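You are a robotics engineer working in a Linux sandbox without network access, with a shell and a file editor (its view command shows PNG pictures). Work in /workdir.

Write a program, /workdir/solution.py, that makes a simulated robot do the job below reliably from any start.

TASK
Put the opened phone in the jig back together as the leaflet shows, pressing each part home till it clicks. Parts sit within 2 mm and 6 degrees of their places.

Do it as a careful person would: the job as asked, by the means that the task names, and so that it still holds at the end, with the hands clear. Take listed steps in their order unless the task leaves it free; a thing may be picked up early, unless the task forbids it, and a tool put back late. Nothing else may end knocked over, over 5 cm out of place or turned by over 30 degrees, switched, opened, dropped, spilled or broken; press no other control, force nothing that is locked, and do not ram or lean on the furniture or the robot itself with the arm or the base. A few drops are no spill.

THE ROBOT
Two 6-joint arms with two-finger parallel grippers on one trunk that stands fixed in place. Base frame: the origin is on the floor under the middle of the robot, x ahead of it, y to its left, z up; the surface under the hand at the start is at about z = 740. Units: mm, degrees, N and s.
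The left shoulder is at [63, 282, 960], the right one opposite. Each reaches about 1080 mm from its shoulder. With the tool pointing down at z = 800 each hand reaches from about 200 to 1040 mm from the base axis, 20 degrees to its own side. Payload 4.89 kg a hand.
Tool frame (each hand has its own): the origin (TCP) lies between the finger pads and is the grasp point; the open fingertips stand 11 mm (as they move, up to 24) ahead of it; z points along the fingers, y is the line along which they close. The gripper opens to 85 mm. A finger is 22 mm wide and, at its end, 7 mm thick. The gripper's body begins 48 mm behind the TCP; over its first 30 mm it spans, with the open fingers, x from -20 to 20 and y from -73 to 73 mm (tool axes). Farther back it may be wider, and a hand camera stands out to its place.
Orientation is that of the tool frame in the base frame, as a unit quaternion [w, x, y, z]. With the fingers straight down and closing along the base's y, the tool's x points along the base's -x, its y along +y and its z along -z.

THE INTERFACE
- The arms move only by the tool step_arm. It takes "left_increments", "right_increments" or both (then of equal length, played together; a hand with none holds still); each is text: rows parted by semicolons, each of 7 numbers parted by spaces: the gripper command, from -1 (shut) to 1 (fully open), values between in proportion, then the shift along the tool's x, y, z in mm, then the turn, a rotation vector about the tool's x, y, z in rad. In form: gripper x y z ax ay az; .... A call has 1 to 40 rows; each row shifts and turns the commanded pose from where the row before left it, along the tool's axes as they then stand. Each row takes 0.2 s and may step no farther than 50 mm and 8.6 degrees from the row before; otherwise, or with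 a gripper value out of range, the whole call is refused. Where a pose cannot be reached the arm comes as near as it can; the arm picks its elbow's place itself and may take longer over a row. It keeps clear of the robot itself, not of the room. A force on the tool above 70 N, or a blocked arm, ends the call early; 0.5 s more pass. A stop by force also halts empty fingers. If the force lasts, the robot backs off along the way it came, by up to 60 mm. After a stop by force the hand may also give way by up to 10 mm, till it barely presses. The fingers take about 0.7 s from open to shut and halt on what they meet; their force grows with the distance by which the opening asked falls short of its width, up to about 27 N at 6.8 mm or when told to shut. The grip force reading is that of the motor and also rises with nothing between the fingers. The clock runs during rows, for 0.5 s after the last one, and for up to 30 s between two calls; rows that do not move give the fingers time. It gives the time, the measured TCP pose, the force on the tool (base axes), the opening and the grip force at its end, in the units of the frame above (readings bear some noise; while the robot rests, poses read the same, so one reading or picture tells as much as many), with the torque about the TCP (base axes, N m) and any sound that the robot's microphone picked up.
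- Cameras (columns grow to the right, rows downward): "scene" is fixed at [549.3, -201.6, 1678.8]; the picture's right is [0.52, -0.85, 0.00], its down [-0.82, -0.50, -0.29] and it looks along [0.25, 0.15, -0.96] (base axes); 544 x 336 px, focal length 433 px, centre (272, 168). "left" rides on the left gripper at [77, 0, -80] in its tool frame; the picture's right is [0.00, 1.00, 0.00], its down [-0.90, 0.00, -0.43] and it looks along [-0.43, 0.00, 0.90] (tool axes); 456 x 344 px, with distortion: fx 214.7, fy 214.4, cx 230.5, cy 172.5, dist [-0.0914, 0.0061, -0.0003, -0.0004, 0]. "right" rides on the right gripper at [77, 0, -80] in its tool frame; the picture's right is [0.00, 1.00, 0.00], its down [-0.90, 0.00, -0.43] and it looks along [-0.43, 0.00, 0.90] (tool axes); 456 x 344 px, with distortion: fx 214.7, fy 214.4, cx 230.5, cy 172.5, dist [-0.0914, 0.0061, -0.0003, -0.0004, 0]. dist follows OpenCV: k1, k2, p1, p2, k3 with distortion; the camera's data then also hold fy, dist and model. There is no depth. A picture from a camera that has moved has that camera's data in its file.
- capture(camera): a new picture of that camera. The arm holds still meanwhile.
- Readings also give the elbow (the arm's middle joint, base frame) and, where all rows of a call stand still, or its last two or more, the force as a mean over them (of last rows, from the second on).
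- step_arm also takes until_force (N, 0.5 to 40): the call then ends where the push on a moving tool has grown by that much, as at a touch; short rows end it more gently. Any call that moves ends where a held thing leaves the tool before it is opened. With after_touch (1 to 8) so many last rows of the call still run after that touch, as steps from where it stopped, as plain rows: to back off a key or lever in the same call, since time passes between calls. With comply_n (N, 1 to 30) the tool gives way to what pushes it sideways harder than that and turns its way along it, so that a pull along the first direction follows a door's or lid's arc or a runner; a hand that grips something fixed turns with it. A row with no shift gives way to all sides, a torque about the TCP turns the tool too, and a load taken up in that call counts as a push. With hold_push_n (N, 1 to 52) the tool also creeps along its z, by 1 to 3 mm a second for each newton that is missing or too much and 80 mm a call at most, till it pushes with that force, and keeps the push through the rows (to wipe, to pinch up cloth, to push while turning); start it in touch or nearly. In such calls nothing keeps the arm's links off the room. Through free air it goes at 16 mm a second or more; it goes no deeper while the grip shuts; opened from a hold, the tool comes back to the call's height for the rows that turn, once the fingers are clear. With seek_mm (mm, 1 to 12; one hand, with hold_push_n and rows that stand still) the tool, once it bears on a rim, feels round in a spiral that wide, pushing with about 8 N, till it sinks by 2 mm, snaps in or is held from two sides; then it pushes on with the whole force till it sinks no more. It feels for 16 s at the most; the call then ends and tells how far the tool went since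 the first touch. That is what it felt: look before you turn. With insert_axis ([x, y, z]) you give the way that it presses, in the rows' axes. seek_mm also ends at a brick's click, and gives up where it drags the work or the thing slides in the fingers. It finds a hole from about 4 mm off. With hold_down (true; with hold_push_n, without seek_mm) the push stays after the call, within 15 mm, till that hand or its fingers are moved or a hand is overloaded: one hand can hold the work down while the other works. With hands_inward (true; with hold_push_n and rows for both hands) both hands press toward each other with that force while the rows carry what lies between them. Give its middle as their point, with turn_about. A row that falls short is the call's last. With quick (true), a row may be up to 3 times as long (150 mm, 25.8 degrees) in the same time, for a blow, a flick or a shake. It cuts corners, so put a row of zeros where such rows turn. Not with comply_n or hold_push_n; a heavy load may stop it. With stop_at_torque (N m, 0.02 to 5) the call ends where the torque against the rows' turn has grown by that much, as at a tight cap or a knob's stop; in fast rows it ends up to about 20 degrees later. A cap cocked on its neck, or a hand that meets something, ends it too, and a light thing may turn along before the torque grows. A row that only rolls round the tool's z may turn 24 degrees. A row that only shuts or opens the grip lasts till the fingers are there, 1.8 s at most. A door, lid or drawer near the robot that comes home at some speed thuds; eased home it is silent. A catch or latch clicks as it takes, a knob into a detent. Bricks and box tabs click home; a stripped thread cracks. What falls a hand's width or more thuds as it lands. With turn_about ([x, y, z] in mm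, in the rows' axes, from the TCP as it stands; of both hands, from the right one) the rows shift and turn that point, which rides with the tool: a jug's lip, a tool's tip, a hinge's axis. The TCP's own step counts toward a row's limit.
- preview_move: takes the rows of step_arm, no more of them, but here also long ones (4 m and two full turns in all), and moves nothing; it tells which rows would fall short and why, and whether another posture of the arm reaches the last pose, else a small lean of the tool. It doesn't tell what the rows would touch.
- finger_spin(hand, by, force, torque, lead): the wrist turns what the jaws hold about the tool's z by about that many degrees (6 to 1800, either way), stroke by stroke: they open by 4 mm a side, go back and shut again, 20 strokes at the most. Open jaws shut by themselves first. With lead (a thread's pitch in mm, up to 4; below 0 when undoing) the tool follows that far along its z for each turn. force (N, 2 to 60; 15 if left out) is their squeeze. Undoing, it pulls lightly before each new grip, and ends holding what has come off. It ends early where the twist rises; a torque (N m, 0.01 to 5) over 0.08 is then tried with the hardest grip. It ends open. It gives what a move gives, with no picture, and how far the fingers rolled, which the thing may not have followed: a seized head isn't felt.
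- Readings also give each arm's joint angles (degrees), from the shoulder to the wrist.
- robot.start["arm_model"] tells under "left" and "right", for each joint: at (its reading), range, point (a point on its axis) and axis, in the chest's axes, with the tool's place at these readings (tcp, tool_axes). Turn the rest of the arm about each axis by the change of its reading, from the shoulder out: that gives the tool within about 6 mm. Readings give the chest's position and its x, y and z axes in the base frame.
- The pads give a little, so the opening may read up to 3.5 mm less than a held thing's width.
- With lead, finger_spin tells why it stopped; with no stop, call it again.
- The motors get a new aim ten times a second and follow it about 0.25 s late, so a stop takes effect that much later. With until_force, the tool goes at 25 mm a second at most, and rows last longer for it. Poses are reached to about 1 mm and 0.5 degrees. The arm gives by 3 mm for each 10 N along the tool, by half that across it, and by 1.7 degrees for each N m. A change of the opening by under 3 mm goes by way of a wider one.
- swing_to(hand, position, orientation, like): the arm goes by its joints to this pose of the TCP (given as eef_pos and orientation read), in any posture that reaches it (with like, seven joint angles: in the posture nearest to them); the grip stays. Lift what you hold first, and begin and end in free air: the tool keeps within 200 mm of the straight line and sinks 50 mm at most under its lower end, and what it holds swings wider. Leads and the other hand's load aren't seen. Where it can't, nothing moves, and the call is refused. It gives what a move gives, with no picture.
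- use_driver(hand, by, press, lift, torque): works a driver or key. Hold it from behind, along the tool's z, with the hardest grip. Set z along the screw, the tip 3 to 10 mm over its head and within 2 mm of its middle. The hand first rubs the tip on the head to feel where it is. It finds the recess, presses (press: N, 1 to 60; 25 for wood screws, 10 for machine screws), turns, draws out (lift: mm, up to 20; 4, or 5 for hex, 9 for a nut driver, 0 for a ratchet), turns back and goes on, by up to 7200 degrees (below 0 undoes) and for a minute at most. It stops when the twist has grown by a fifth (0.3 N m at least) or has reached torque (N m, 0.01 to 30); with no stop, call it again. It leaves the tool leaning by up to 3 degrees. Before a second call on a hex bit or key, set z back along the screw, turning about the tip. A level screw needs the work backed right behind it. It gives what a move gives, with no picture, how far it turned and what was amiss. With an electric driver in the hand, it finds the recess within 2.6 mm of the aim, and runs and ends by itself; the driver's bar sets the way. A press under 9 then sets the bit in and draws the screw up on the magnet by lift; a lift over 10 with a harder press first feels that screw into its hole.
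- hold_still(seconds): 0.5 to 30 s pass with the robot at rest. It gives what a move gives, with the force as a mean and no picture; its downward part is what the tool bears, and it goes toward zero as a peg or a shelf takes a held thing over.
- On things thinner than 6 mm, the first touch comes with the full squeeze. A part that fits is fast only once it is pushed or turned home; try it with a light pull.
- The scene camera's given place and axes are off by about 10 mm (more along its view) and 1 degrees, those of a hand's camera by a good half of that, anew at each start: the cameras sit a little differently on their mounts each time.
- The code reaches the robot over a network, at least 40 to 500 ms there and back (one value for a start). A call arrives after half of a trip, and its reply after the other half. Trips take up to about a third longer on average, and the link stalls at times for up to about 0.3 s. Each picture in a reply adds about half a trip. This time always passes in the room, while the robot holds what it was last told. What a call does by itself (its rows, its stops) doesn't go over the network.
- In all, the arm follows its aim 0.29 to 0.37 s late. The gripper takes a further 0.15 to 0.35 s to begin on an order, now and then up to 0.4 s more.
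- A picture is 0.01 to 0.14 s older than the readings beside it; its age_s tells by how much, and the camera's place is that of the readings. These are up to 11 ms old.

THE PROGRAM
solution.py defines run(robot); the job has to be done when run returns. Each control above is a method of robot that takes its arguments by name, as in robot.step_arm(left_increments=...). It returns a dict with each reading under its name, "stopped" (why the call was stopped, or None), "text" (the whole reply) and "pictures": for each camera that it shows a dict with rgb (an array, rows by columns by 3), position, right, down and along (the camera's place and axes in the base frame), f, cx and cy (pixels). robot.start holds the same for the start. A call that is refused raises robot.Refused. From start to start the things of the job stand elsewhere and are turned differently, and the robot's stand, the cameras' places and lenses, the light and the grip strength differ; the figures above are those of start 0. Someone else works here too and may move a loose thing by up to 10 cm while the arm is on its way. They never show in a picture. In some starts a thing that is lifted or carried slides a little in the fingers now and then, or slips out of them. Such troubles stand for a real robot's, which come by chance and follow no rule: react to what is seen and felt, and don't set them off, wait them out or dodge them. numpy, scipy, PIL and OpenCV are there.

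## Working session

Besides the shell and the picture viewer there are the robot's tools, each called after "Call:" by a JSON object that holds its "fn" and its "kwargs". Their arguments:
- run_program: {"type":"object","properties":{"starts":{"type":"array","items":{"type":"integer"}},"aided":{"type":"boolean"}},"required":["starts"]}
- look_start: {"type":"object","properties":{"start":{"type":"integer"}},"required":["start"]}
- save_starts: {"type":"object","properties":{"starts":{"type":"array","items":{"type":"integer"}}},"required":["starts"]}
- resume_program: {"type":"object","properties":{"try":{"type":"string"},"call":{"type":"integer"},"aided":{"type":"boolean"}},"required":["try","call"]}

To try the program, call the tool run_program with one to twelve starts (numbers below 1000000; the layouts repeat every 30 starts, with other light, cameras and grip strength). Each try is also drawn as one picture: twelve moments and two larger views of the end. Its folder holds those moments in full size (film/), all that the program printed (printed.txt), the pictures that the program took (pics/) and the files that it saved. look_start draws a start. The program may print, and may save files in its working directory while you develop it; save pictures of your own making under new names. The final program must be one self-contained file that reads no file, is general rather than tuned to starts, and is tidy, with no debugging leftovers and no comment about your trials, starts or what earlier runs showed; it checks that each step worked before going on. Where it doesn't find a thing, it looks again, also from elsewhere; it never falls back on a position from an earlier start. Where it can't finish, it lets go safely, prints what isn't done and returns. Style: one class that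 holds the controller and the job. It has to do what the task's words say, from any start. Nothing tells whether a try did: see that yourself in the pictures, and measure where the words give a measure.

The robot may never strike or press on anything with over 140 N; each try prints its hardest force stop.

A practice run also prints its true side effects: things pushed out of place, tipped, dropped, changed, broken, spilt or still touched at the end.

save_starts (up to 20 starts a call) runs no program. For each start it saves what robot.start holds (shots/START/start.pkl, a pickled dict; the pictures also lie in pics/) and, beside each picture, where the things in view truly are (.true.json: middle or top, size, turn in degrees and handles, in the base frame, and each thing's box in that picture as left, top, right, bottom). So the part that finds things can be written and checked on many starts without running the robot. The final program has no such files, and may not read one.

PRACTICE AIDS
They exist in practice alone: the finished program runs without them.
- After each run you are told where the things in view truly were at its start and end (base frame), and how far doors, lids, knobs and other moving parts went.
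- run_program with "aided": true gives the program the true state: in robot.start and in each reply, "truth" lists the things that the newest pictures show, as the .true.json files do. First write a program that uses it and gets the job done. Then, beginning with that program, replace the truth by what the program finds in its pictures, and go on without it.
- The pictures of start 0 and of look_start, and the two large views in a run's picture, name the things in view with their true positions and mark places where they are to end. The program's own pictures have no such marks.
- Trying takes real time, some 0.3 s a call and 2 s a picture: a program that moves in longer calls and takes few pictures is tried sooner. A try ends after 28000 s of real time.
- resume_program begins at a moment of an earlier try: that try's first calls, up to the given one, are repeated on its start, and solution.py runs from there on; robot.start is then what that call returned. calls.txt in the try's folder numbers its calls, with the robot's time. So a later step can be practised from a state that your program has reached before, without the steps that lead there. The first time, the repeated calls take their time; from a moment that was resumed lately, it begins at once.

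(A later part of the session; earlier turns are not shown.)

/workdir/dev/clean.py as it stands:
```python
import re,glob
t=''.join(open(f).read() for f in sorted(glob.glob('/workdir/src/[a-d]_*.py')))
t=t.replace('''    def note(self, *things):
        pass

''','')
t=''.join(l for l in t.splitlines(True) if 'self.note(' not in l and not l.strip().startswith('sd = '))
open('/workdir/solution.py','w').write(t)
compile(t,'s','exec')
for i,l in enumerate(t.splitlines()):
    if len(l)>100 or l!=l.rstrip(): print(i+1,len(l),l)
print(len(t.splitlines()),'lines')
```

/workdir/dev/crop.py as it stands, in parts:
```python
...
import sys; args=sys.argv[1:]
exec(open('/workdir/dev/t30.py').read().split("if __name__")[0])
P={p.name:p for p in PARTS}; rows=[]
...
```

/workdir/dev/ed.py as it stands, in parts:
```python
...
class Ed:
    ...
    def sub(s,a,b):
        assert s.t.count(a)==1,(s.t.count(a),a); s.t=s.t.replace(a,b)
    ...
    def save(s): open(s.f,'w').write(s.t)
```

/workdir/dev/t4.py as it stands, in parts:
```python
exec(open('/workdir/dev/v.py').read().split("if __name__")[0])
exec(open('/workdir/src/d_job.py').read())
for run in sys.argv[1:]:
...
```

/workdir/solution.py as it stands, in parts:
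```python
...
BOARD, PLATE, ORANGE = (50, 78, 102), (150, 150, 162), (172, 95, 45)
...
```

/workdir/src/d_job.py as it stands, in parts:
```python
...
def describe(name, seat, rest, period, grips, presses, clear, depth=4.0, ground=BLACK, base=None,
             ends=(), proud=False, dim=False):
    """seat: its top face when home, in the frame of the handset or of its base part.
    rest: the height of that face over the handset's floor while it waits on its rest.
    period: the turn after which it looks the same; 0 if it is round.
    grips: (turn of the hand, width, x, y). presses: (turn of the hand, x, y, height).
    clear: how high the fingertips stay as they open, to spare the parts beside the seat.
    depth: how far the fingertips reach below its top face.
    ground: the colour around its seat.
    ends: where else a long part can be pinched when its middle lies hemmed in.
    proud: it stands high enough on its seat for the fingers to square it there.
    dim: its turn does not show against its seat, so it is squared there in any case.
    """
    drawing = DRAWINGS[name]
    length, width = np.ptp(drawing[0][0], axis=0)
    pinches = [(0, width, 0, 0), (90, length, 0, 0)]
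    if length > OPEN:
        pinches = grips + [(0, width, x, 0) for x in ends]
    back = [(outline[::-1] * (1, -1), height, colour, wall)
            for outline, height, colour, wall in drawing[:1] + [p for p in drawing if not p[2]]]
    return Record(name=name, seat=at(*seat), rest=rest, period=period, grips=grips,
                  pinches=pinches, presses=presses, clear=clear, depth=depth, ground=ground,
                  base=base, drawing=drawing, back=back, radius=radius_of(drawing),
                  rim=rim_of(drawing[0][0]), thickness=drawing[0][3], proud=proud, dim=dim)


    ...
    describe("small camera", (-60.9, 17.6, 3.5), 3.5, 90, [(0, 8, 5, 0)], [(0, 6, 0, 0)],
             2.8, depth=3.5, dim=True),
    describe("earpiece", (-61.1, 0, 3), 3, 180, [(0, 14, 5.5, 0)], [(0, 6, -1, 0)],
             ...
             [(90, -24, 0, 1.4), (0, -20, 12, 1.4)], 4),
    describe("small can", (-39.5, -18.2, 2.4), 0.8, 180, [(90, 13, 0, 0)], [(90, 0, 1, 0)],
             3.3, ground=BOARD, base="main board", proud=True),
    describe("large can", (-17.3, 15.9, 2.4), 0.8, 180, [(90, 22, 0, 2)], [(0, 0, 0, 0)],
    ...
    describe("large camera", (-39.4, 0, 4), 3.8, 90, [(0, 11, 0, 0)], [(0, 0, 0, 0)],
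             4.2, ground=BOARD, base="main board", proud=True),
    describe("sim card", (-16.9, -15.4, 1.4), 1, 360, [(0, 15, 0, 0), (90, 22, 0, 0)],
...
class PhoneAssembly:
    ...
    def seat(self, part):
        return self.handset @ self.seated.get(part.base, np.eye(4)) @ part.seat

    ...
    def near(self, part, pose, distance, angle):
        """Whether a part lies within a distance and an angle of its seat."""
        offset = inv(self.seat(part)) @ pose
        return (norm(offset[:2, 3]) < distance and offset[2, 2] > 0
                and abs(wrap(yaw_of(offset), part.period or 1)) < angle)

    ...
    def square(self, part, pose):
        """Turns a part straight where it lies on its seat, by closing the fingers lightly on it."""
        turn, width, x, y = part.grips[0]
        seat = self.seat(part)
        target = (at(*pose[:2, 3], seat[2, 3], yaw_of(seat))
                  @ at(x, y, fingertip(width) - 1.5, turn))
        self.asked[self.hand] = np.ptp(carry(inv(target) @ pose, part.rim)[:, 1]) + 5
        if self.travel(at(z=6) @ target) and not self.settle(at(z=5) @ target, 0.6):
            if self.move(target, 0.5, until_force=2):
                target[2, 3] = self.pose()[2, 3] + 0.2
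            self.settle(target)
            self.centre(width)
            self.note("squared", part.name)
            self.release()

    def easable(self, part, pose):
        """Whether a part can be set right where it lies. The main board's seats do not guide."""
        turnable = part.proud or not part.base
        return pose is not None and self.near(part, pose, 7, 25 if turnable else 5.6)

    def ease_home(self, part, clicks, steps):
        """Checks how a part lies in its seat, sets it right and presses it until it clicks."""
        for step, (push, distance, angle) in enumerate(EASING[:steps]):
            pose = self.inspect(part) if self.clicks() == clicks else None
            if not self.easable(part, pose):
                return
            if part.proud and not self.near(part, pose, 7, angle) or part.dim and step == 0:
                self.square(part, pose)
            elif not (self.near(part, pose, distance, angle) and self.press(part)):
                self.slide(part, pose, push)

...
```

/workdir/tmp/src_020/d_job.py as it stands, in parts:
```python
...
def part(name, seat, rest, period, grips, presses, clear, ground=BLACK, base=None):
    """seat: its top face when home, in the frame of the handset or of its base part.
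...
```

```bash
cd /workdir; ls -d tries/* 2>/dev/null | tail -15; ls; d=$(ls -d */047* | head -1); echo $d; grep -v '^$' $d/printed.txt | head -40 | cut -c1-200
```

```text
dev
pics
runs
shots
solution.py
src
start0
tmp
runs/047_start10
calibrated right [-2.39  5.74  2.66] [ 0.63  0.21 -0.29] sd 0.18 8 [ 0.87 -0.22  0.01  0.12] handset [-0.36 -0.02  0.12 -0.06] t 34.2
  survey 13 5 t 62.0
== small camera t 62.0 v 14
  measured m0.63 q0.85 tilt 4 g0 [-162.88  105.07    3.53   11.1 ] true [-0.47 -0.42  0.01] tilt 0 z [0. 4.]
  gripped right 8 yaw 57 lean 0 [ 0.15 -0.23  0.26] op 7.8 26.7 true [-0.13  0.16 90.18] tilt 0 z [0. 4.]
  over [-0.76  0.21  8.51  0.06] low 8.7 op 7.8/25.9 true [ 0.93 -0.14 99.  ] tilt 0 z [ 8. 13.]
  touched [-0.7   0.09  3.89  0.06] low 4.1 op 7.8/26.3 f [-0.3, 0.2, 0.3]
  releasing [-0.14 -0.05  4.59  0.06] low 4.8 op 7.8/26.2 f [0.5, 0.7, 0.7]
  inspected m0.39 q0.81 [0.31 0.32 1.14] true [ 0.16  0.06 99.06] tilt 0 z [1. 6.]
  SQ b [4.97 0.63] low 4.3 op 6.3/0.4 [-0.7, -0.4, 0.1]
  inspected m0.41 q0.91 [ 0.43 -0.1  -0.19] true [ 0.87 -0.65 93.06] tilt 0 z [1. 5.]
  SQ bxD [8.79 1.2 ] low 4.3 op 5.1/0.4 [-0.2, 0.1, 1.0]
   HEARD ['snap'] t 157.2
  inspected m0.42 q0.85 [0.3 0.2 1.6] true [ 0.16  0.06 95.06] tilt 0 z [0. 4.]
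  END
  inspected m0.41 q0.85 [0.11 0.19 0.67] true [ 0.16  0.06 95.06] tilt 0 z [0. 4.]
  done small camera True
== earpiece t 163.3 v 26
  measured m0.68 q0.98 tilt 4 g0 [-148.78   52.42    3.81   10.66] true [0.48 0.52 0.52] tilt 0 z [0. 3.]
  gripped right 14 yaw -35 lean 0 [ 0.42 -0.11 -0.41] op 13.6 18.8 true [0.33 0.29 0.55] tilt 0 z [0. 4.]
  over [-0.55 -0.57  8.86  0.03] low 7.8 op 13.6/18.5 true [0.23 0.55 0.03] tilt 0 z [ 9. 13.]
  releasing [-0.41 -0.29  5.16  0.03] low 4.1 op 13.6/18.7 f [-0.9, -0.6, 0.3]
  inspected m0.71 q1.00 [-0.2   0.32  0.03] true [-0.32 -0.02  0.06] tilt 0 z [1. 4.]
   HEARD ['snap'] t 218.4
  pressed [ 7.1  -1.36] low 3.0 op 0.1/23.2 f [-0.4, -0.7, 1.6]
  inspected m0.72 q1.00 [0.05 0.21 0.3 ] true [-0.32 -0.02  0.06] tilt 0 z [0. 3.]
  done earpiece True
== main board t 223.9 v 36
  measured m0.64 q0.89 tilt 1 g4 [-195.1   -54.89    1.17  101.16] true [ 0.26 -0.14 -0.1 ] tilt 0 z [0. 3.]
  gripped right 56 yaw 56 lean 0 [-0.1   0.4  -0.42] op 56.0 15.3 true [ 0.17 -0.39  0.05] tilt 1 z [0. 3.]
  over [-0.53 -0.36 11.96 -0.22] low 8.7 op 56.0/15.1 true [-0.19  0.39  0.28] tilt 1 z [11. 15.]
  touched [ 0.74 -0.04  7.87 -0.12] low 4.4 op 56.0/15.2 f [0.0, 1.1, 0.0]
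  releasing [ 0.03  0.1   8.57 -0.12] low 5.1 op 56.0/14.9 f [-0.5, -0.6, -0.1]
  inspected m0.55 q0.88 [-0.28  0.33  0.78] true [-0.01 -0.67  1.06] tilt 0 z [1. 4.]
   HEARD ['snap'] t 292.0
  pressed [-24.55   0.51] low 2.7 op 0.0/22.5 f [-1.2, 0.4, 0.7]
  inspected m0.54 q0.82 [0.45 0.48 0.68] true [0.69 0.04 0.06] tilt 0 z [0. 3.]
  done main board True
== small can t 295.6 v 46
  measured m0.65 q1.00 tilt 2 g4 [-133.61  -13.92    1.12   11.68] true [ 0.05 -0.29 -0.57] tilt 0 z [-2.  1.]
```

```bash
cd /workdir; cat > tmp/e.py <<'EOF'
import sys; sys.path.insert(0,'/workdir/dev')
from ed import Ed
e=Ed('src/d_job.py')
e.sub("ends=(), proud=False, dim=False):","ends=(), squaring=None, dim=False):")
e.sub("    proud: it stands high enough on its seat for the fingers to square it there.\n",
      "    squaring: a grip, and the open fingers' play, with which it can be squared on its seat.\n")
e.sub("thickness=drawing[0][3], proud=proud, dim=dim)","thickness=drawing[0][3], squaring=squaring, dim=dim)")
e.sub("2.8, depth=3.5, dim=True),","2.8, depth=3.5, squaring=(0, 8, 8.5, -0.2, 3.8), dim=True),")
e.sub('''[(90, 0, 1, 0)],
             3.3, ground=BOARD, base="main board", proud=True),''','''[(90, 0, 1, 0)],
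             3.3, ground=BOARD, base="main board", squaring=(90, 13, 0, 0, 5)),''')
e.sub('''3.3, ground=BOARD, base="main board", proud=True),''','''3.3, ground=BOARD, base="main board", squaring=(90, 22, 0, 2, 5)),''')
e.sub('''4.2, ground=BOARD, base="main board", proud=True),''','''4.2, ground=BOARD, base="main board", squaring=(0, 11, 0, 0, 5)),''')
e.sub('''        """Turns a part straight where it lies on its seat, by closing the fingers lightly on it."""
        turn, width, x, y = part.grips[0]''','''        """Turns a part straight on its seat, by closing the fingers lightly on it."""
        turn, width, x, y, play = part.squaring''')
e.sub("part.rim)[:, 1]) + 5","part.rim)[:, 1]) + play")
e.sub("turnable = part.proud or not part.base","turnable = part.squaring or not part.base")
e.sub('''            if part.proud and not self.near(part, pose, 7, angle) or part.dim and step == 0:
''','''            askew = step == 0 if part.dim else not self.near(part, pose, 7, angle)
            if askew and part.squaring:
''')
e.save()
EOF
python3 tmp/e.py && python3 dev/clean.py && python3 -c "import solution" && cp solution.py tmp/solution_048.py && cp -r src tmp/src_048 && diff tmp/solution_042.py solution.py; rm -rf __pycache__; sed -n 1,440p solution.py
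```

```text
1279 lines
443c443
<              ends=()):
---
>              ends=(), squaring=None, dim=False):
451a452,453
>     squaring: a grip, and the open fingers' play, with which it can be squared on its seat.
>     dim: its turn does not show against its seat, so it is squared there in any case.
463c465
<                   rim=rim_of(drawing[0][0]), thickness=drawing[0][3])
---
>                   rim=rim_of(drawing[0][0]), thickness=drawing[0][3], squaring=squaring, dim=dim)
469c471
<              2.8, depth=3.5),
---
>              2.8, depth=3.5, squaring=(0, 8, 8.5, -0.2, 3.8), dim=True),
479c481
<              3.3, ground=BOARD, base="main board"),
---
>              3.3, ground=BOARD, base="main board", squaring=(90, 13, 0, 0, 5)),
481c483
<              3.3, ground=BOARD, base="main board"),
---
>              3.3, ground=BOARD, base="main board", squaring=(90, 22, 0, 2, 5)),
483c485
<              4.2, ground=BOARD, base="main board"),
---
>              4.2, ground=BOARD, base="main board", squaring=(0, 11, 0, 0, 5)),
995c997
<         """Takes a part and lifts it a little; tells whether it is in the fingers."""
---
>         """Takes a part and lifts it a little, unless it clicks; tells whether it came along."""
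997c999
<         target, pinch = way.lies @ way.grip, way.pinch
---
>         target, pinch, fast = way.lies @ way.grip, way.pinch, self.fast()
1016c1018,1019
<         return not self.rise(8, 3) and self.holding()
---
>         return (self.fast() <= fast and not self.rise(8, 3)
>                 and self.fast() <= fast and self.holding())
1153,1155c1156,1173
<     def slidable(self, part, pose):
<         """Whether a part can be slid into its seat. Those on the main board would click askew."""
<         return pose is not None and self.near(part, pose, 7, 5.6 if part.base else 25)
---
>     def square(self, part, pose):
>         """Turns a part straight on its seat, by closing the fingers lightly on it."""
>         turn, width, x, y, play = part.squaring
>         seat = self.seat(part)
>         target = (at(*pose[:2, 3], seat[2, 3], yaw_of(seat))
>                   @ at(x, y, fingertip(width) - 1.5, turn))
>         self.asked[self.hand] = np.ptp(carry(inv(target) @ pose, part.rim)[:, 1]) + play
>         if self.travel(at(z=6) @ target) and not self.settle(at(z=5) @ target, 0.6):
>             if self.move(target, 0.5, until_force=2):
>                 target[2, 3] = self.pose()[2, 3] + 0.2
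>             self.settle(target)
>             self.centre(width)
>             self.release()
> 
>     def easable(self, part, pose):
>         """Whether a part can be set right where it lies. The main board's seats do not guide."""
>         turnable = part.squaring or not part.base
>         return pose is not None and self.near(part, pose, 7, 25 if turnable else 5.6)
1159c1177
<         for push, distance, angle in EASING[:steps]:
---
>         for step, (push, distance, angle) in enumerate(EASING[:steps]):
1161c1179
<             if not self.slidable(part, pose):
---
>             if not self.easable(part, pose):
1163c1181,1184
<             if not (self.near(part, pose, distance, angle) and self.press(part)):
---
>             askew = step == 0 if part.dim else not self.near(part, pose, 7, angle)
>             if askew and part.squaring:
>                 self.square(part, pose)
>             elif not (self.near(part, pose, distance, angle) and self.press(part)):
1224c1245
<             elif attempt % 2 and misses < 2 and self.slidable(part, pose):
---
>             elif attempt % 2 and misses < 2 and self.easable(part, pose):
"""Puts the opened phone in the jig back together, in the order of its leaflet.

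Units are mm, degrees and N. Poses are 4 x 4 matrices. A thing's frame lies in its top face,
z up; in the assembled phone all frames are parallel, x toward the port end. A hand's frame is
its tool frame turned so that z points up the fingers and x away from the hand's camera.
"""
from itertools import product
from types import SimpleNamespace as Record

import cv2
import numpy as np
from scipy.fft import fft2, ifft2, irfft2, next_fast_len, rfft2
from scipy.ndimage import gaussian_filter1d, map_coordinates
from scipy.optimize import least_squares
from scipy.spatial.transform import Rotation

inv, norm = np.linalg.inv, np.linalg.norm


# ---------------------------------------------------------------- geometry

def frame(position=(0, 0, 0), axes=np.eye(3)):
    pose = np.eye(4)
    pose[:3, :3], pose[:3, 3] = axes, position
    return pose


def at(x=0, y=0, z=0, yaw=0, lean=0):
    """A pose turned about z, then leant so that its -z swings toward its +x."""
    return frame((x, y, z), Rotation.from_euler("ZY", (yaw, -lean), degrees=True).as_matrix())


def nudge(vector):
    """The pose of a shift and a rotation vector."""
    return frame(vector[:3], Rotation.from_rotvec(vector[3:6]).as_matrix())


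def difference(a, b):
    """The shift and rotation vector, in a's axes, that lead from a to b."""
    step = inv(a) @ b
    return np.r_[step[:3, 3], Rotation.from_matrix(step[:3, :3]).as_rotvec()]


def carry(pose, points):
    return np.asarray(points, float) @ pose[:3, :3].T + pose[:3, 3]


def yaw_of(pose):
    return np.degrees(np.arctan2(-pose[0, 1], pose[1, 1]))


def slope_of(pose):
    """The sine of a pose's tilt."""
    return norm(pose[:2, 2])


def wrap(angle, period=360):
    return (angle + period / 2) % period - period / 2


def crossing(starts, ends):
    """The point nearest to lines, each given by two of its points."""
    rays = [(b - a) / norm(b - a) for a, b in zip(starts, ends)]
    across = [np.eye(3) - np.outer(ray, ray) for ray in rays]
    return np.linalg.solve(sum(across), sum(m @ a for m, a in zip(across, starts)))


def box(x0, x1, y0, y1, radii=(0, 0, 0, 0)):
    """Counter-clockwise outline of a rectangle; the radii run from the (x1, y1) corner on."""
    points = []
    corners = ((x1, y1, 1, 1), (x0, y1, -1, 1), (x0, y0, -1, -1), (x1, y0, 1, -1))
    for quarter, ((x, y, sx, sy), r) in enumerate(zip(corners, radii)):
        for a in np.radians(np.linspace(0, 90, 7 if r else 1) + 90 * quarter):
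            points.append((x + r * (np.cos(a) - sx), y + r * (np.sin(a) - sy)))
    return np.array(points)


def rim_of(outline):
    """Points in space at even steps round an outline."""
    closed = np.insert(np.vstack([outline, outline[:1]]), 2, 0, 1)
    run = np.r_[0, np.cumsum(norm(np.diff(closed, axis=0), axis=1))]
    return np.transpose([np.interp(np.arange(0, run[-1], 1.5), run, axis) for axis in closed.T])


def disc(x, y, r):
    a = np.linspace(0, 2 * np.pi, 24, endpoint=False)
    return np.c_[x + r * np.cos(a), y + r * np.sin(a)]


# ---------------------------------------------------------------- what the things look like

# A drawing lists patches, later ones on top: outline, height, colour (None for an opening) and
# the height of the wall under its edge (None where the edge is not one to measure).
TRAY, MAT, JIG = (88, 130, 162), (112, 145, 122), (98, 102, 110)
BLACK, DARK, STEEL, GOLD = (30, 32, 33), (44, 47, 47), (150, 160, 157), (188, 165, 105)
BOARD, PLATE, ORANGE = (50, 78, 102), (150, 150, 162), (172, 95, 45)

HANDSET = [(box(*clamp), 0, ORANGE, 3) for clamp in (
    (-58, -37.8, 33, 42), (37.8, 58, 33, 42), (-58, -37.8, -42, -33), (37.8, 58, -42, -33),
    (-77.9, -69, -20, 20), (69, 77.9, -20, 20))] + [
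    (box(-70.5, 70.5, -34.5, 34.5, (9, 9, 9, 9)), 2.8, BLACK, None),
    (box(-53, 46.2, -29, 29), 0, PLATE, None),
    (box(-39, -18.2, -7.05, 11.5), 0, (115, 92, 52), 0),
    (box(2.55, 6.55, -23.3, 4.6), 0, (78, 82, 78), 0),
    (box(28.55, 32.55, -23.3, 4.6), 0, (78, 82, 78), 0)]


def can(x, y):
    holes = [(disc(i * x / 2, j * y / 2, 0.55), 0, DARK, 0) for i in (-1, 1) for j in (-1, 1)]
    return [(box(-x, x, -y, y), 0, STEEL, 2.4)] + holes


DRAWINGS = {
    "small camera": [(box(-4, 4, -4, 4), 0, (35, 37, 39), 3.5),
                     (disc(0, 0, 1.7), 0.4, (60, 63, 80), 0)],
    "earpiece": [(box(-3, 3, -7, 7), 0, STEEL, 3), (box(-1.5, 1.5, -5, 5), 0, BLACK, 0)],
    "port board": [(box(-7, 7, -19, 19), 0, (64, 98, 56), 1.1),
                   (disc(0, -10, 3.5), 0.2, (160, 135, 65), 0),
                   (box(2, 7, 5.5, 12.5), 2.2, STEEL, None)],
    "coin motor": [(disc(0, 0, 5), 0, (135, 115, 62), 3), (disc(0, 0, 2.5), 0.2, BLACK, 0)],
    "main board": [
        (np.array([(47.5, 28), (-47.5, 28), (-47.5, -28), (-3.3, -28), (-3.3, 17.6),
                   (47.5, 17.6)]), 0, BOARD, 1.1),
        (box(-26.4, -8.2, 8.8, 23), 1.3, (170, 178, 178), 1.3),
        (box(-25.3, -9.3, 9.9, 21.9), 1.3, DARK, 0),
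        (box(-44.1, -34.9, -21.8, -14.6), 1.3, (170, 178, 178), 1.3),
        (box(-43, -36, -20.7, -15.7), 1.3, DARK, 0),
        (box(-29.5, -4.3, -24.5, -6.3), 1.4, STEEL, 1.4),
        (box(-28.4, -5.4, -23.4, -7.4), 1.2, DARK, 0),
        (box(-42.4, -36.4, -2, 2), 0.1, GOLD, 0),
        (box(38.8, 44.4, 20, 25.6), 0.9, DARK, 1)] + [
        (box(x - 1.3, x + 1.3, y - 0.7, y + 0.7), 0.5, GOLD, 0)
        for x in (-22.2, -17.7, -13.2) for y in (-17.4, -13.4)],
    "small can": can(6.5, 5.5),
    "large can": can(11, 9),
    "sim card": [(np.array([(11, 7.5), (-11, 7.5), (-11, -7.5), (7.5, -7.5), (11, -4)]),
                  0, (162, 60, 54), 1),
                 (box(-9, 9, 2.05, 5.25), 0.2, (205, 203, 197), 0)],
    "large camera": [(box(-5.5, 5.5, -5.5, 5.5), 0, STEEL, 3.6),
                     (disc(0, 0, 4.1), 0.2, DARK, 0), (disc(0, 0, 2.2), 0.4, (58, 61, 88), 0)],
    "camera cover": [(box(-15, 15, -30.7, 30.7, (0, 6, 6, 0)), 0, (100, 105, 107), 2),
                     (box(0.3, 13.3, -6.5, 6.5), 0, None, -1)] + [
        (box(-11, 9, y - 0.8, y + 0.8), 0.1, GOLD, 0) for y in (-23.2, -18.2, 22.8)],
    "loudspeaker": [(box(-9, 9, -30.7, 30.7, (6, 0, 0, 6)), 0, DARK, 2),
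                    (box(-5.5, 5.5, -22, -5), 0.2, STEEL, 0),
                    (box(-4.9, -2.2, 12, 18), 0.2, (170, 118, 52), 0)],
    "battery": [(box(-26, 26, -22, 22), 0, (165, 170, 162), 5),
                (box(-26, -19, -22, 22), 0, ORANGE, 5)],
    "back cover": [(box(-70, 70, -34, 34, (9, 9, 9, 9)), 0, (50, 113, 120), 4),
                   (disc(-45, 0, 6.8), 0.4, STEEL, 0), (disc(-45, 0, 5.2), 0.6, DARK, 0)] + [
        (box(x - 0.5, x + 0.5, -20, -7), 0.2, (25, 58, 62), None)
        for x in (52.6, 54.9, 57.1, 59.4)],
}


# ---------------------------------------------------------------- measuring in pictures

OPPONENTS = np.float32([[0.58, 0.58, 0.58], [1.4, 0, -1.4], [0.8, -1.6, 0.8]])
TILTS = [at(yaw=way) @ at(lean=angle) @ at(yaw=-way)
         for angle, count in ((0, 1), (13, 6), (26, 12), (40, 12))
         for way in range(0, 360, 360 // count)]


def replace(record, **fields):
    return Record(**{**vars(record), **fields})


def log_colour(rgb):
    return np.log(np.asarray(rgb, np.float32) + 12)


def fingertip(opening):
    """How far the fingertips stand beyond the TCP."""
    return np.sqrt(57.15 ** 2 - (opening / 2 - 5.5) ** 2) - 32.9


def project(view, points):
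    q = carry(inv(view.camera), points)
    fx, fy, cx, cy, k1, k2, p1, p2 = view.lens
    x, y = np.moveaxis(q[..., :2] / np.maximum(q[..., 2:], 1), -1, 0)
    r = x * x + y * y
    radial = 1 + k1 * r + k2 * r * r
    return np.stack([cx + fx * (x * radial + 2 * p1 * x * y + p2 * (r + 2 * x * x)),
                     cy + fy * (y * radial + 2 * p2 * x * y + p1 * (r + 2 * y * y))], -1)


def in_sight(view, points, margin=1.0):
    """Which points lie in the picture and are not hidden by the hand's own fingers."""
    u, v = np.moveaxis(project(view, points), -1, 0)
    eye = carry(inv(view.hand), view.camera[:3, 3])
    ray = carry(inv(view.hand), points) - eye
    to_tips = (-fingertip(view.opening) - margin - eye[2]) / np.minimum(ray[..., 2], -1)
    to_far_side = (11 + margin - eye[0]) / np.maximum(ray[..., 0], 1)
    last = eye + np.minimum(np.minimum(to_tips, to_far_side), 1)[..., None] * ray
    hidden = (last[..., 0] > -11 - margin) & (abs(last[..., 1]) > view.opening / 2 - margin)
    height, width = view.image.shape[:2]
    return (u > 3) & (u < width - 4) & (v > 3) & (v < height - 45) & ~hidden


def sample(view, points):
    pixels = project(view, points).astype(np.float32)
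    return cv2.remap(view.image, pixels[..., 0], pixels[..., 1], cv2.INTER_CUBIC,
                     borderMode=cv2.BORDER_REPLICATE)


def edges_of(drawing, ground):
    """Points along a drawing's edges, with their normals, walls and contrasts (0 if unknown)."""
    outlines = [patch[0].astype(np.float32) for patch in drawing]
    ground = ground or (np.nan,) * 3
    colours = [log_colour(patch[2] or ground) for patch in drawing] + [log_colour(ground)]

    def patch_at(point):
        for index in reversed(range(len(outlines))):
            if cv2.pointPolygonTest(outlines[index], tuple(map(float, point)), False) > 0:
                return index
        return -1

    rows = []
    for index, (outline, height, _, wall) in enumerate(drawing):
        for a, b in zip(outline, np.roll(outline, -1, 0)) if wall is not None else ():
            length = norm(b - a)
            along = (b - a) / length
            normal = np.array([along[1], -along[0]])
            count = int(np.clip(length - 1, 1, 24))
            weight = min(1, length / count)
            for offset in (np.arange(count) - (count - 1) / 2) * (length - 1) / count:
                point = (a + b) / 2 + offset * along
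                outside = patch_at(point + 0.2 * normal)
                contrast = colours[index] - colours[outside]
                if patch_at(point - 0.2 * normal) == index > outside and not norm(contrast) < 0.15:
                    rows.append([*point, height, *normal, 0, *contrast, wall, weight])
    rows = np.nan_to_num(rows)
    return Record(points=rows[:, :3], normals=rows[:, 3:6], contrast=rows[:, 6:9],
                  wall=rows[:, 9], weight=rows[:, 10])


def trace(view, edges, pose, reach):
    """Seeks each edge point along its normal: the offsets, and how they vary with the pose."""
    ray = carry(inv(pose), view.camera[:3, 3]) - edges.points
    slant = (ray * edges.normals).sum(1) / ray[:, 2]
    grain = np.maximum(norm(ray, axis=1) / 130, 1)
    steps = np.outer(grain, np.arange(-reach - 0.3, reach + 0.31, 0.1))
    across = edges.points[:, None] + steps[..., None] * edges.normals[:, None]
    along = np.cross(edges.normals, (0, 0, 1))[:, None]
    profile = sum(sample(view, carry(pose, across + side * along)) for side in (-0.3, 0, 0.3)) / 3
    profile = profile / (profile.mean(1, keepdims=True) + 12)
    slope = -gaussian_filter1d(profile, 2.5, axis=1, order=1, mode="nearest")[:, 3:-3]
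    seen, wanted = slope @ OPPONENTS.T, edges.contrast @ OPPONENTS.T
    likeness = (((seen * wanted[:, None]).sum(-1) + 1e-9)
                / (norm(seen, axis=2) * norm(wanted, axis=1)[:, None] + 1e-9))
    slope = norm(slope, axis=2) * np.clip(2 * likeness, 0, 1)
    peak, each = slope.argmax(1), np.arange(len(slope))
    inner = np.clip(peak, 1, slope.shape[1] - 2)
    a, b, c = (slope[each, inner + i] for i in (-1, 0, 1))
    offset = steps[each, inner + 3] + 0.05 * grain * (a - c) / np.minimum(a + c - 2 * b, -1e-9)
    usable = in_sight(view, carry(pose, edges.points)) & (slant * edges.wall < 0.3)
    found = usable & (peak == inner) & (b > 0.004 + 0.012 * norm(edges.contrast, axis=1))
    pull = edges.normals - np.outer(slant, (0, 0, 1))
    return Record(offset=offset / grain, usable=usable, found=found, weight=edges.weight,
                  rates=np.c_[pull, np.cross(edges.points, pull)] / grain[:, None])


def fit(views, edges, guess, slack, reaches=(2, 1.3, 0.8, 0.8)):
    """Moves a drawing onto the edges in the views. Slack tells how far off the guess may be.

    Returns the pose and the share of the edges in sight that agree with it.
    """
    stiffness = 1 / np.r_[slack[:3], np.radians(slack[3:])] ** 2
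    pose = guess
    for reach in reaches:
        traces = [trace(view, edges, pose, reach) for view in views]
        offset, usable, found, rates, weight = (
            np.concatenate([getattr(one, key) for one in traces])
            for key in ("offset", "usable", "found", "rates", "weight"))
        step, drift = np.zeros(6), difference(guess, pose)
        for scale in np.geomspace(reach, 0.25, 8):
            trust = found * weight / (1 + ((offset - rates @ step) / scale) ** 2) / 0.4 ** 2
            step = np.linalg.solve(rates.T @ (rates * trust[:, None]) + np.diag(stiffness),
                                   rates.T @ (offset * trust) - stiffness * drift)
        pose = pose @ nudge(step)
    agree = found & (abs(offset - rates @ step) < 0.45)
    return pose, weight[agree].sum() / max(weight[usable].sum(), 0.2 * weight.sum() / len(views))


def radius_of(drawing):
    return max(norm(patch[0], axis=1).max() for patch in drawing)


def slopes(rgb, softness):
    """Smoothed gradients of brightness and hue, in x and in y."""
    image = cv2.GaussianBlur(log_colour(np.maximum(rgb, 0)) @ OPPONENTS.T, (0, 0), softness)
    both = [cv2.Sobel(image, cv2.CV_32F, i, 1 - i, scale=1 / 8) for i in (1, 0)]
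    return np.dstack(both).transpose(2, 0, 1).copy()


def render(drawing, ground, yaw, pixel):
    """The drawing from above, with its origin in the middle pixel."""
    fine = 5
    outlines = [patch[0] @ at(yaw=yaw)[:2, :2].T / pixel for patch in drawing]
    half = np.ceil(abs(np.vstack(outlines)).max(0) + 3).astype(int)
    image = np.full((*(fine * (2 * half[::-1] + 1)), 3), ground, np.uint8)
    for outline, patch in zip(outlines, drawing):
        corners = np.round(((outline + half) * fine + fine // 2) * 16).astype(np.int32)
        cv2.fillPoly(image, [corners], patch[2] or ground, shift=4)
    return cv2.resize(image, tuple(map(int, 2 * half + 1)), interpolation=cv2.INTER_AREA)


def match(view, drawing, ground, centre, span, yaws, count=1):
    """The best places for a drawing in the plane of the pose centre: a list of (score, pose)."""
    radius = radius_of(drawing)
    grain = norm(view.camera[:3, 3] - centre[:3, 3]) / view.lens[0]
    pixel = np.clip(radius / 20, grain, 2 * grain)
    steps = np.arange(-(span + radius) // pixel - 8, (span + radius) // pixel + 9) * pixel
    grid = carry(centre, np.stack([*np.meshgrid(steps, steps), np.zeros((len(steps),) * 2)], -1))
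    seen = in_sight(view, grid, 4)
    if seen.sum() < 200:
        return []
    left, top, width, height = cv2.boundingRect(seen.astype(np.uint8))
    window = np.s_[top:top + height, left:left + width]
    grid, seen = grid[window], seen[window]
    found = slopes(sample(view, grid), 0.8)
    found *= seen / (norm(found, axis=0) + 0.06)
    shape = [next_fast_len(int(side + radius / pixel + 6), True) for side in seen.shape]
    found = rfft2(found, shape)
    scores, best_yaw = np.full(seen.shape, -1.0), np.zeros(seen.shape)
    for yaw in yaws:
        wanted = slopes(render(drawing, ground, yaw, pixel), 0.8)
        size = norm(wanted, axis=0)
        wanted = rfft2(wanted / (size + 0.15), shape)
        score = np.roll(irfft2((found * wanted.conj()).sum(0), shape),
                        np.array(size.shape) // 2, (0, 1))[:height, :width]
        score /= (size / (size + 0.15)).sum()
        best_yaw[score > scores] = yaw
        scores = np.maximum(scores, score)
    scores[norm(grid - centre[:3, 3], axis=-1) > span] = -1
    hits = []
    for _ in range(count):
        spot = np.unravel_index(scores.argmax(), scores.shape)
        hits.append((scores[spot], at(*grid[spot], yaw_of(centre) + best_yaw[spot])))
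        scores[norm(grid - grid[spot], axis=-1) < radius] = -1
    return hits


def best(hits):
    return max(hits, key=lambda hit: hit[0])


def level_grid(reach_x, reach_y, pixel):
    steps = [np.arange(-count, count + 1) * pixel for count in (reach_x // pixel, reach_y // pixel)]
    return np.stack(np.meshgrid(*steps, [0]), -1)[:, :, 0]


def ridges(rgb, floor):
    """Edges whatever their sign: complex numbers, turned twice as far as the edge."""
    x, y = np.split(slopes(rgb, 0.8), 2)
    doubled = ((x + 1j * y) ** 2).sum(0)
    return (doubled / (np.sqrt(abs(doubled)) + floor) ** 2).astype(np.complex64)


def sweep(views, drawing, centre):
    """For each tilt, the best pose of a drawing near a place, on any ground: (score, pose)."""
    radius = radius_of(drawing)
    pixel, span, yaws = max(0.65, radius / 20), 10 + 0.4 * radius, range(0, 360, 8)
    flat = level_grid(*[span + radius + 3 * pixel] * 2, pixel)
    inside, shape = np.nonzero(norm(flat, axis=-1) < span), [next_fast_len(len(flat))] * 2
    wanted = []
    for yaw in yaws:
        image = ridges(render(drawing, (255, 0, 255), yaw, pixel), 0.05)
        padded = np.pad(image / abs(image).sum(), [(0, shape[0] - n) for n in image.shape])
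        wanted.append(fft2(np.roll(padded, -(np.array(image.shape) // 2), (0, 1))).conj())
    softness = 0.45 * pixel * views[0].lens[0] / norm((views[0].camera - centre)[:3, 3]) - 0.4
    views = [replace(view, image=cv2.GaussianBlur(view.image, (0, 0), max(softness, 0.01)))
             for view in views]
    hits = []
    for tilt in (tilt for tilt in TILTS if radius * slope_of(tilt) < 36):
        layers = []
        for z in np.arange(-13, 13, 2.5 * pixel):
            plane = centre @ tilt @ at(z=z)
            grid = carry(plane, flat)
            seen = [in_sight(view, grid, 3) for view in views]
            found = sum(ridges(sample(view, grid), 0.02) * mask for view, mask in zip(views, seen))
            found /= np.maximum(sum(seen), 2)
            scores = ifft2(fft2(found, shape) * wanted).real[:, inside[0], inside[1]]
            turn, spot = np.unravel_index(scores.argmax(), scores.shape)
            layers.append((scores.max(), plane @ at(*flat[inside][spot], yaws[turn])))
        hits.append(best(layers))
    return hits


def locate(views, drawing, centre):
    """The pose of a drawing that lies near a place in any way: (merit, pose)."""
    hits = sorted(sweep(views, drawing, centre), key=lambda hit: 0.15 * slope_of(hit[1]) - hit[0])
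    edges, fits = edges_of(drawing, None), []
    reaches = (*np.geomspace(1.5 + radius_of(drawing) / 9, 1.3, 4), 0.8, 0.8)
    for score, guess in hits[:10]:
        pose, share = fit(views, edges, guess, (3, 3, 4, 8, 8, 6), reaches)
        fits.append((score + share - 0.3 * slope_of(pose), pose))
    return best(fits)


def likeness(views, drawing, pose):
    """How well the views show the marks within a drawing's outline; faint ones count less."""
    pixel = max(0.4, radius_of(drawing) / 40)
    wanted = render(drawing, drawing[0][2], 0, pixel)
    body = render([(*patch[:2], patch[2] and (255,) * 3) for patch in drawing], (0,) * 3, 0, pixel)
    grid = carry(pose, level_grid(*(np.array(wanted.shape[1::-1]) / 2 * pixel), pixel))
    inner = cv2.erode(body[..., 0], None, iterations=3) > 250
    marks = []
    for image, mask in [(wanted, inner)] + [
            (sample(view, grid).clip(0), inner & in_sight(view, grid, 3)) for view in views]:
        image = log_colour(image) * mask[..., None]
        near, far = (cv2.GaussianBlur(image, (0, 0), softness)
                     / (cv2.GaussianBlur(mask * 1.0, (0, 0), softness)[..., None] + 1e-6)
                     for softness in (1, 5))
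        marks.append((near - far) * mask[..., None])
    wanted, seen = marks[0], np.mean(marks[1:], 0)
    return (wanted * seen).sum() / (norm(wanted) * max(norm(seen), 0.27 * norm(wanted)))


def changes(before, after, stale, grid):
    """How much two views from one place differ at a grid's points, outside a stale outline."""
    mask = np.zeros(before.image.shape[:2], np.float32)
    cv2.fillPoly(mask, [project(before, stale).astype(np.int32)], 1)
    mask = sample(replace(before, image=cv2.dilate(mask, None, iterations=5)), grid)
    valid = in_sight(before, grid, 6) & (mask < 0.5)
    old, new = (cv2.GaussianBlur(log_colour(sample(view, grid).clip(0)) @ OPPONENTS.T, (0, 0), 0.7)
                for view in (before, after))
    new -= np.median((new - old)[valid], 0)
    beyond = np.maximum(new - cv2.dilate(old, None), cv2.erode(old, None) - new).max(-1)
    return np.clip(beyond / 0.1 - 0.4, 0, 1) * valid


def clutter(views, grid):
    """How rich in edges the views are round each point of a grid."""
    seen = [in_sight(view, grid, 6) for view in views]
    edges = sum(abs(ridges(sample(view, grid), 0.02)) * mask for view, mask in zip(views, seen))
    return cv2.GaussianBlur((edges + 0.01) / (sum(seen) + 0.05), (0, 0), 2)


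# ---------------------------------------------------------------- how each part is handled
```

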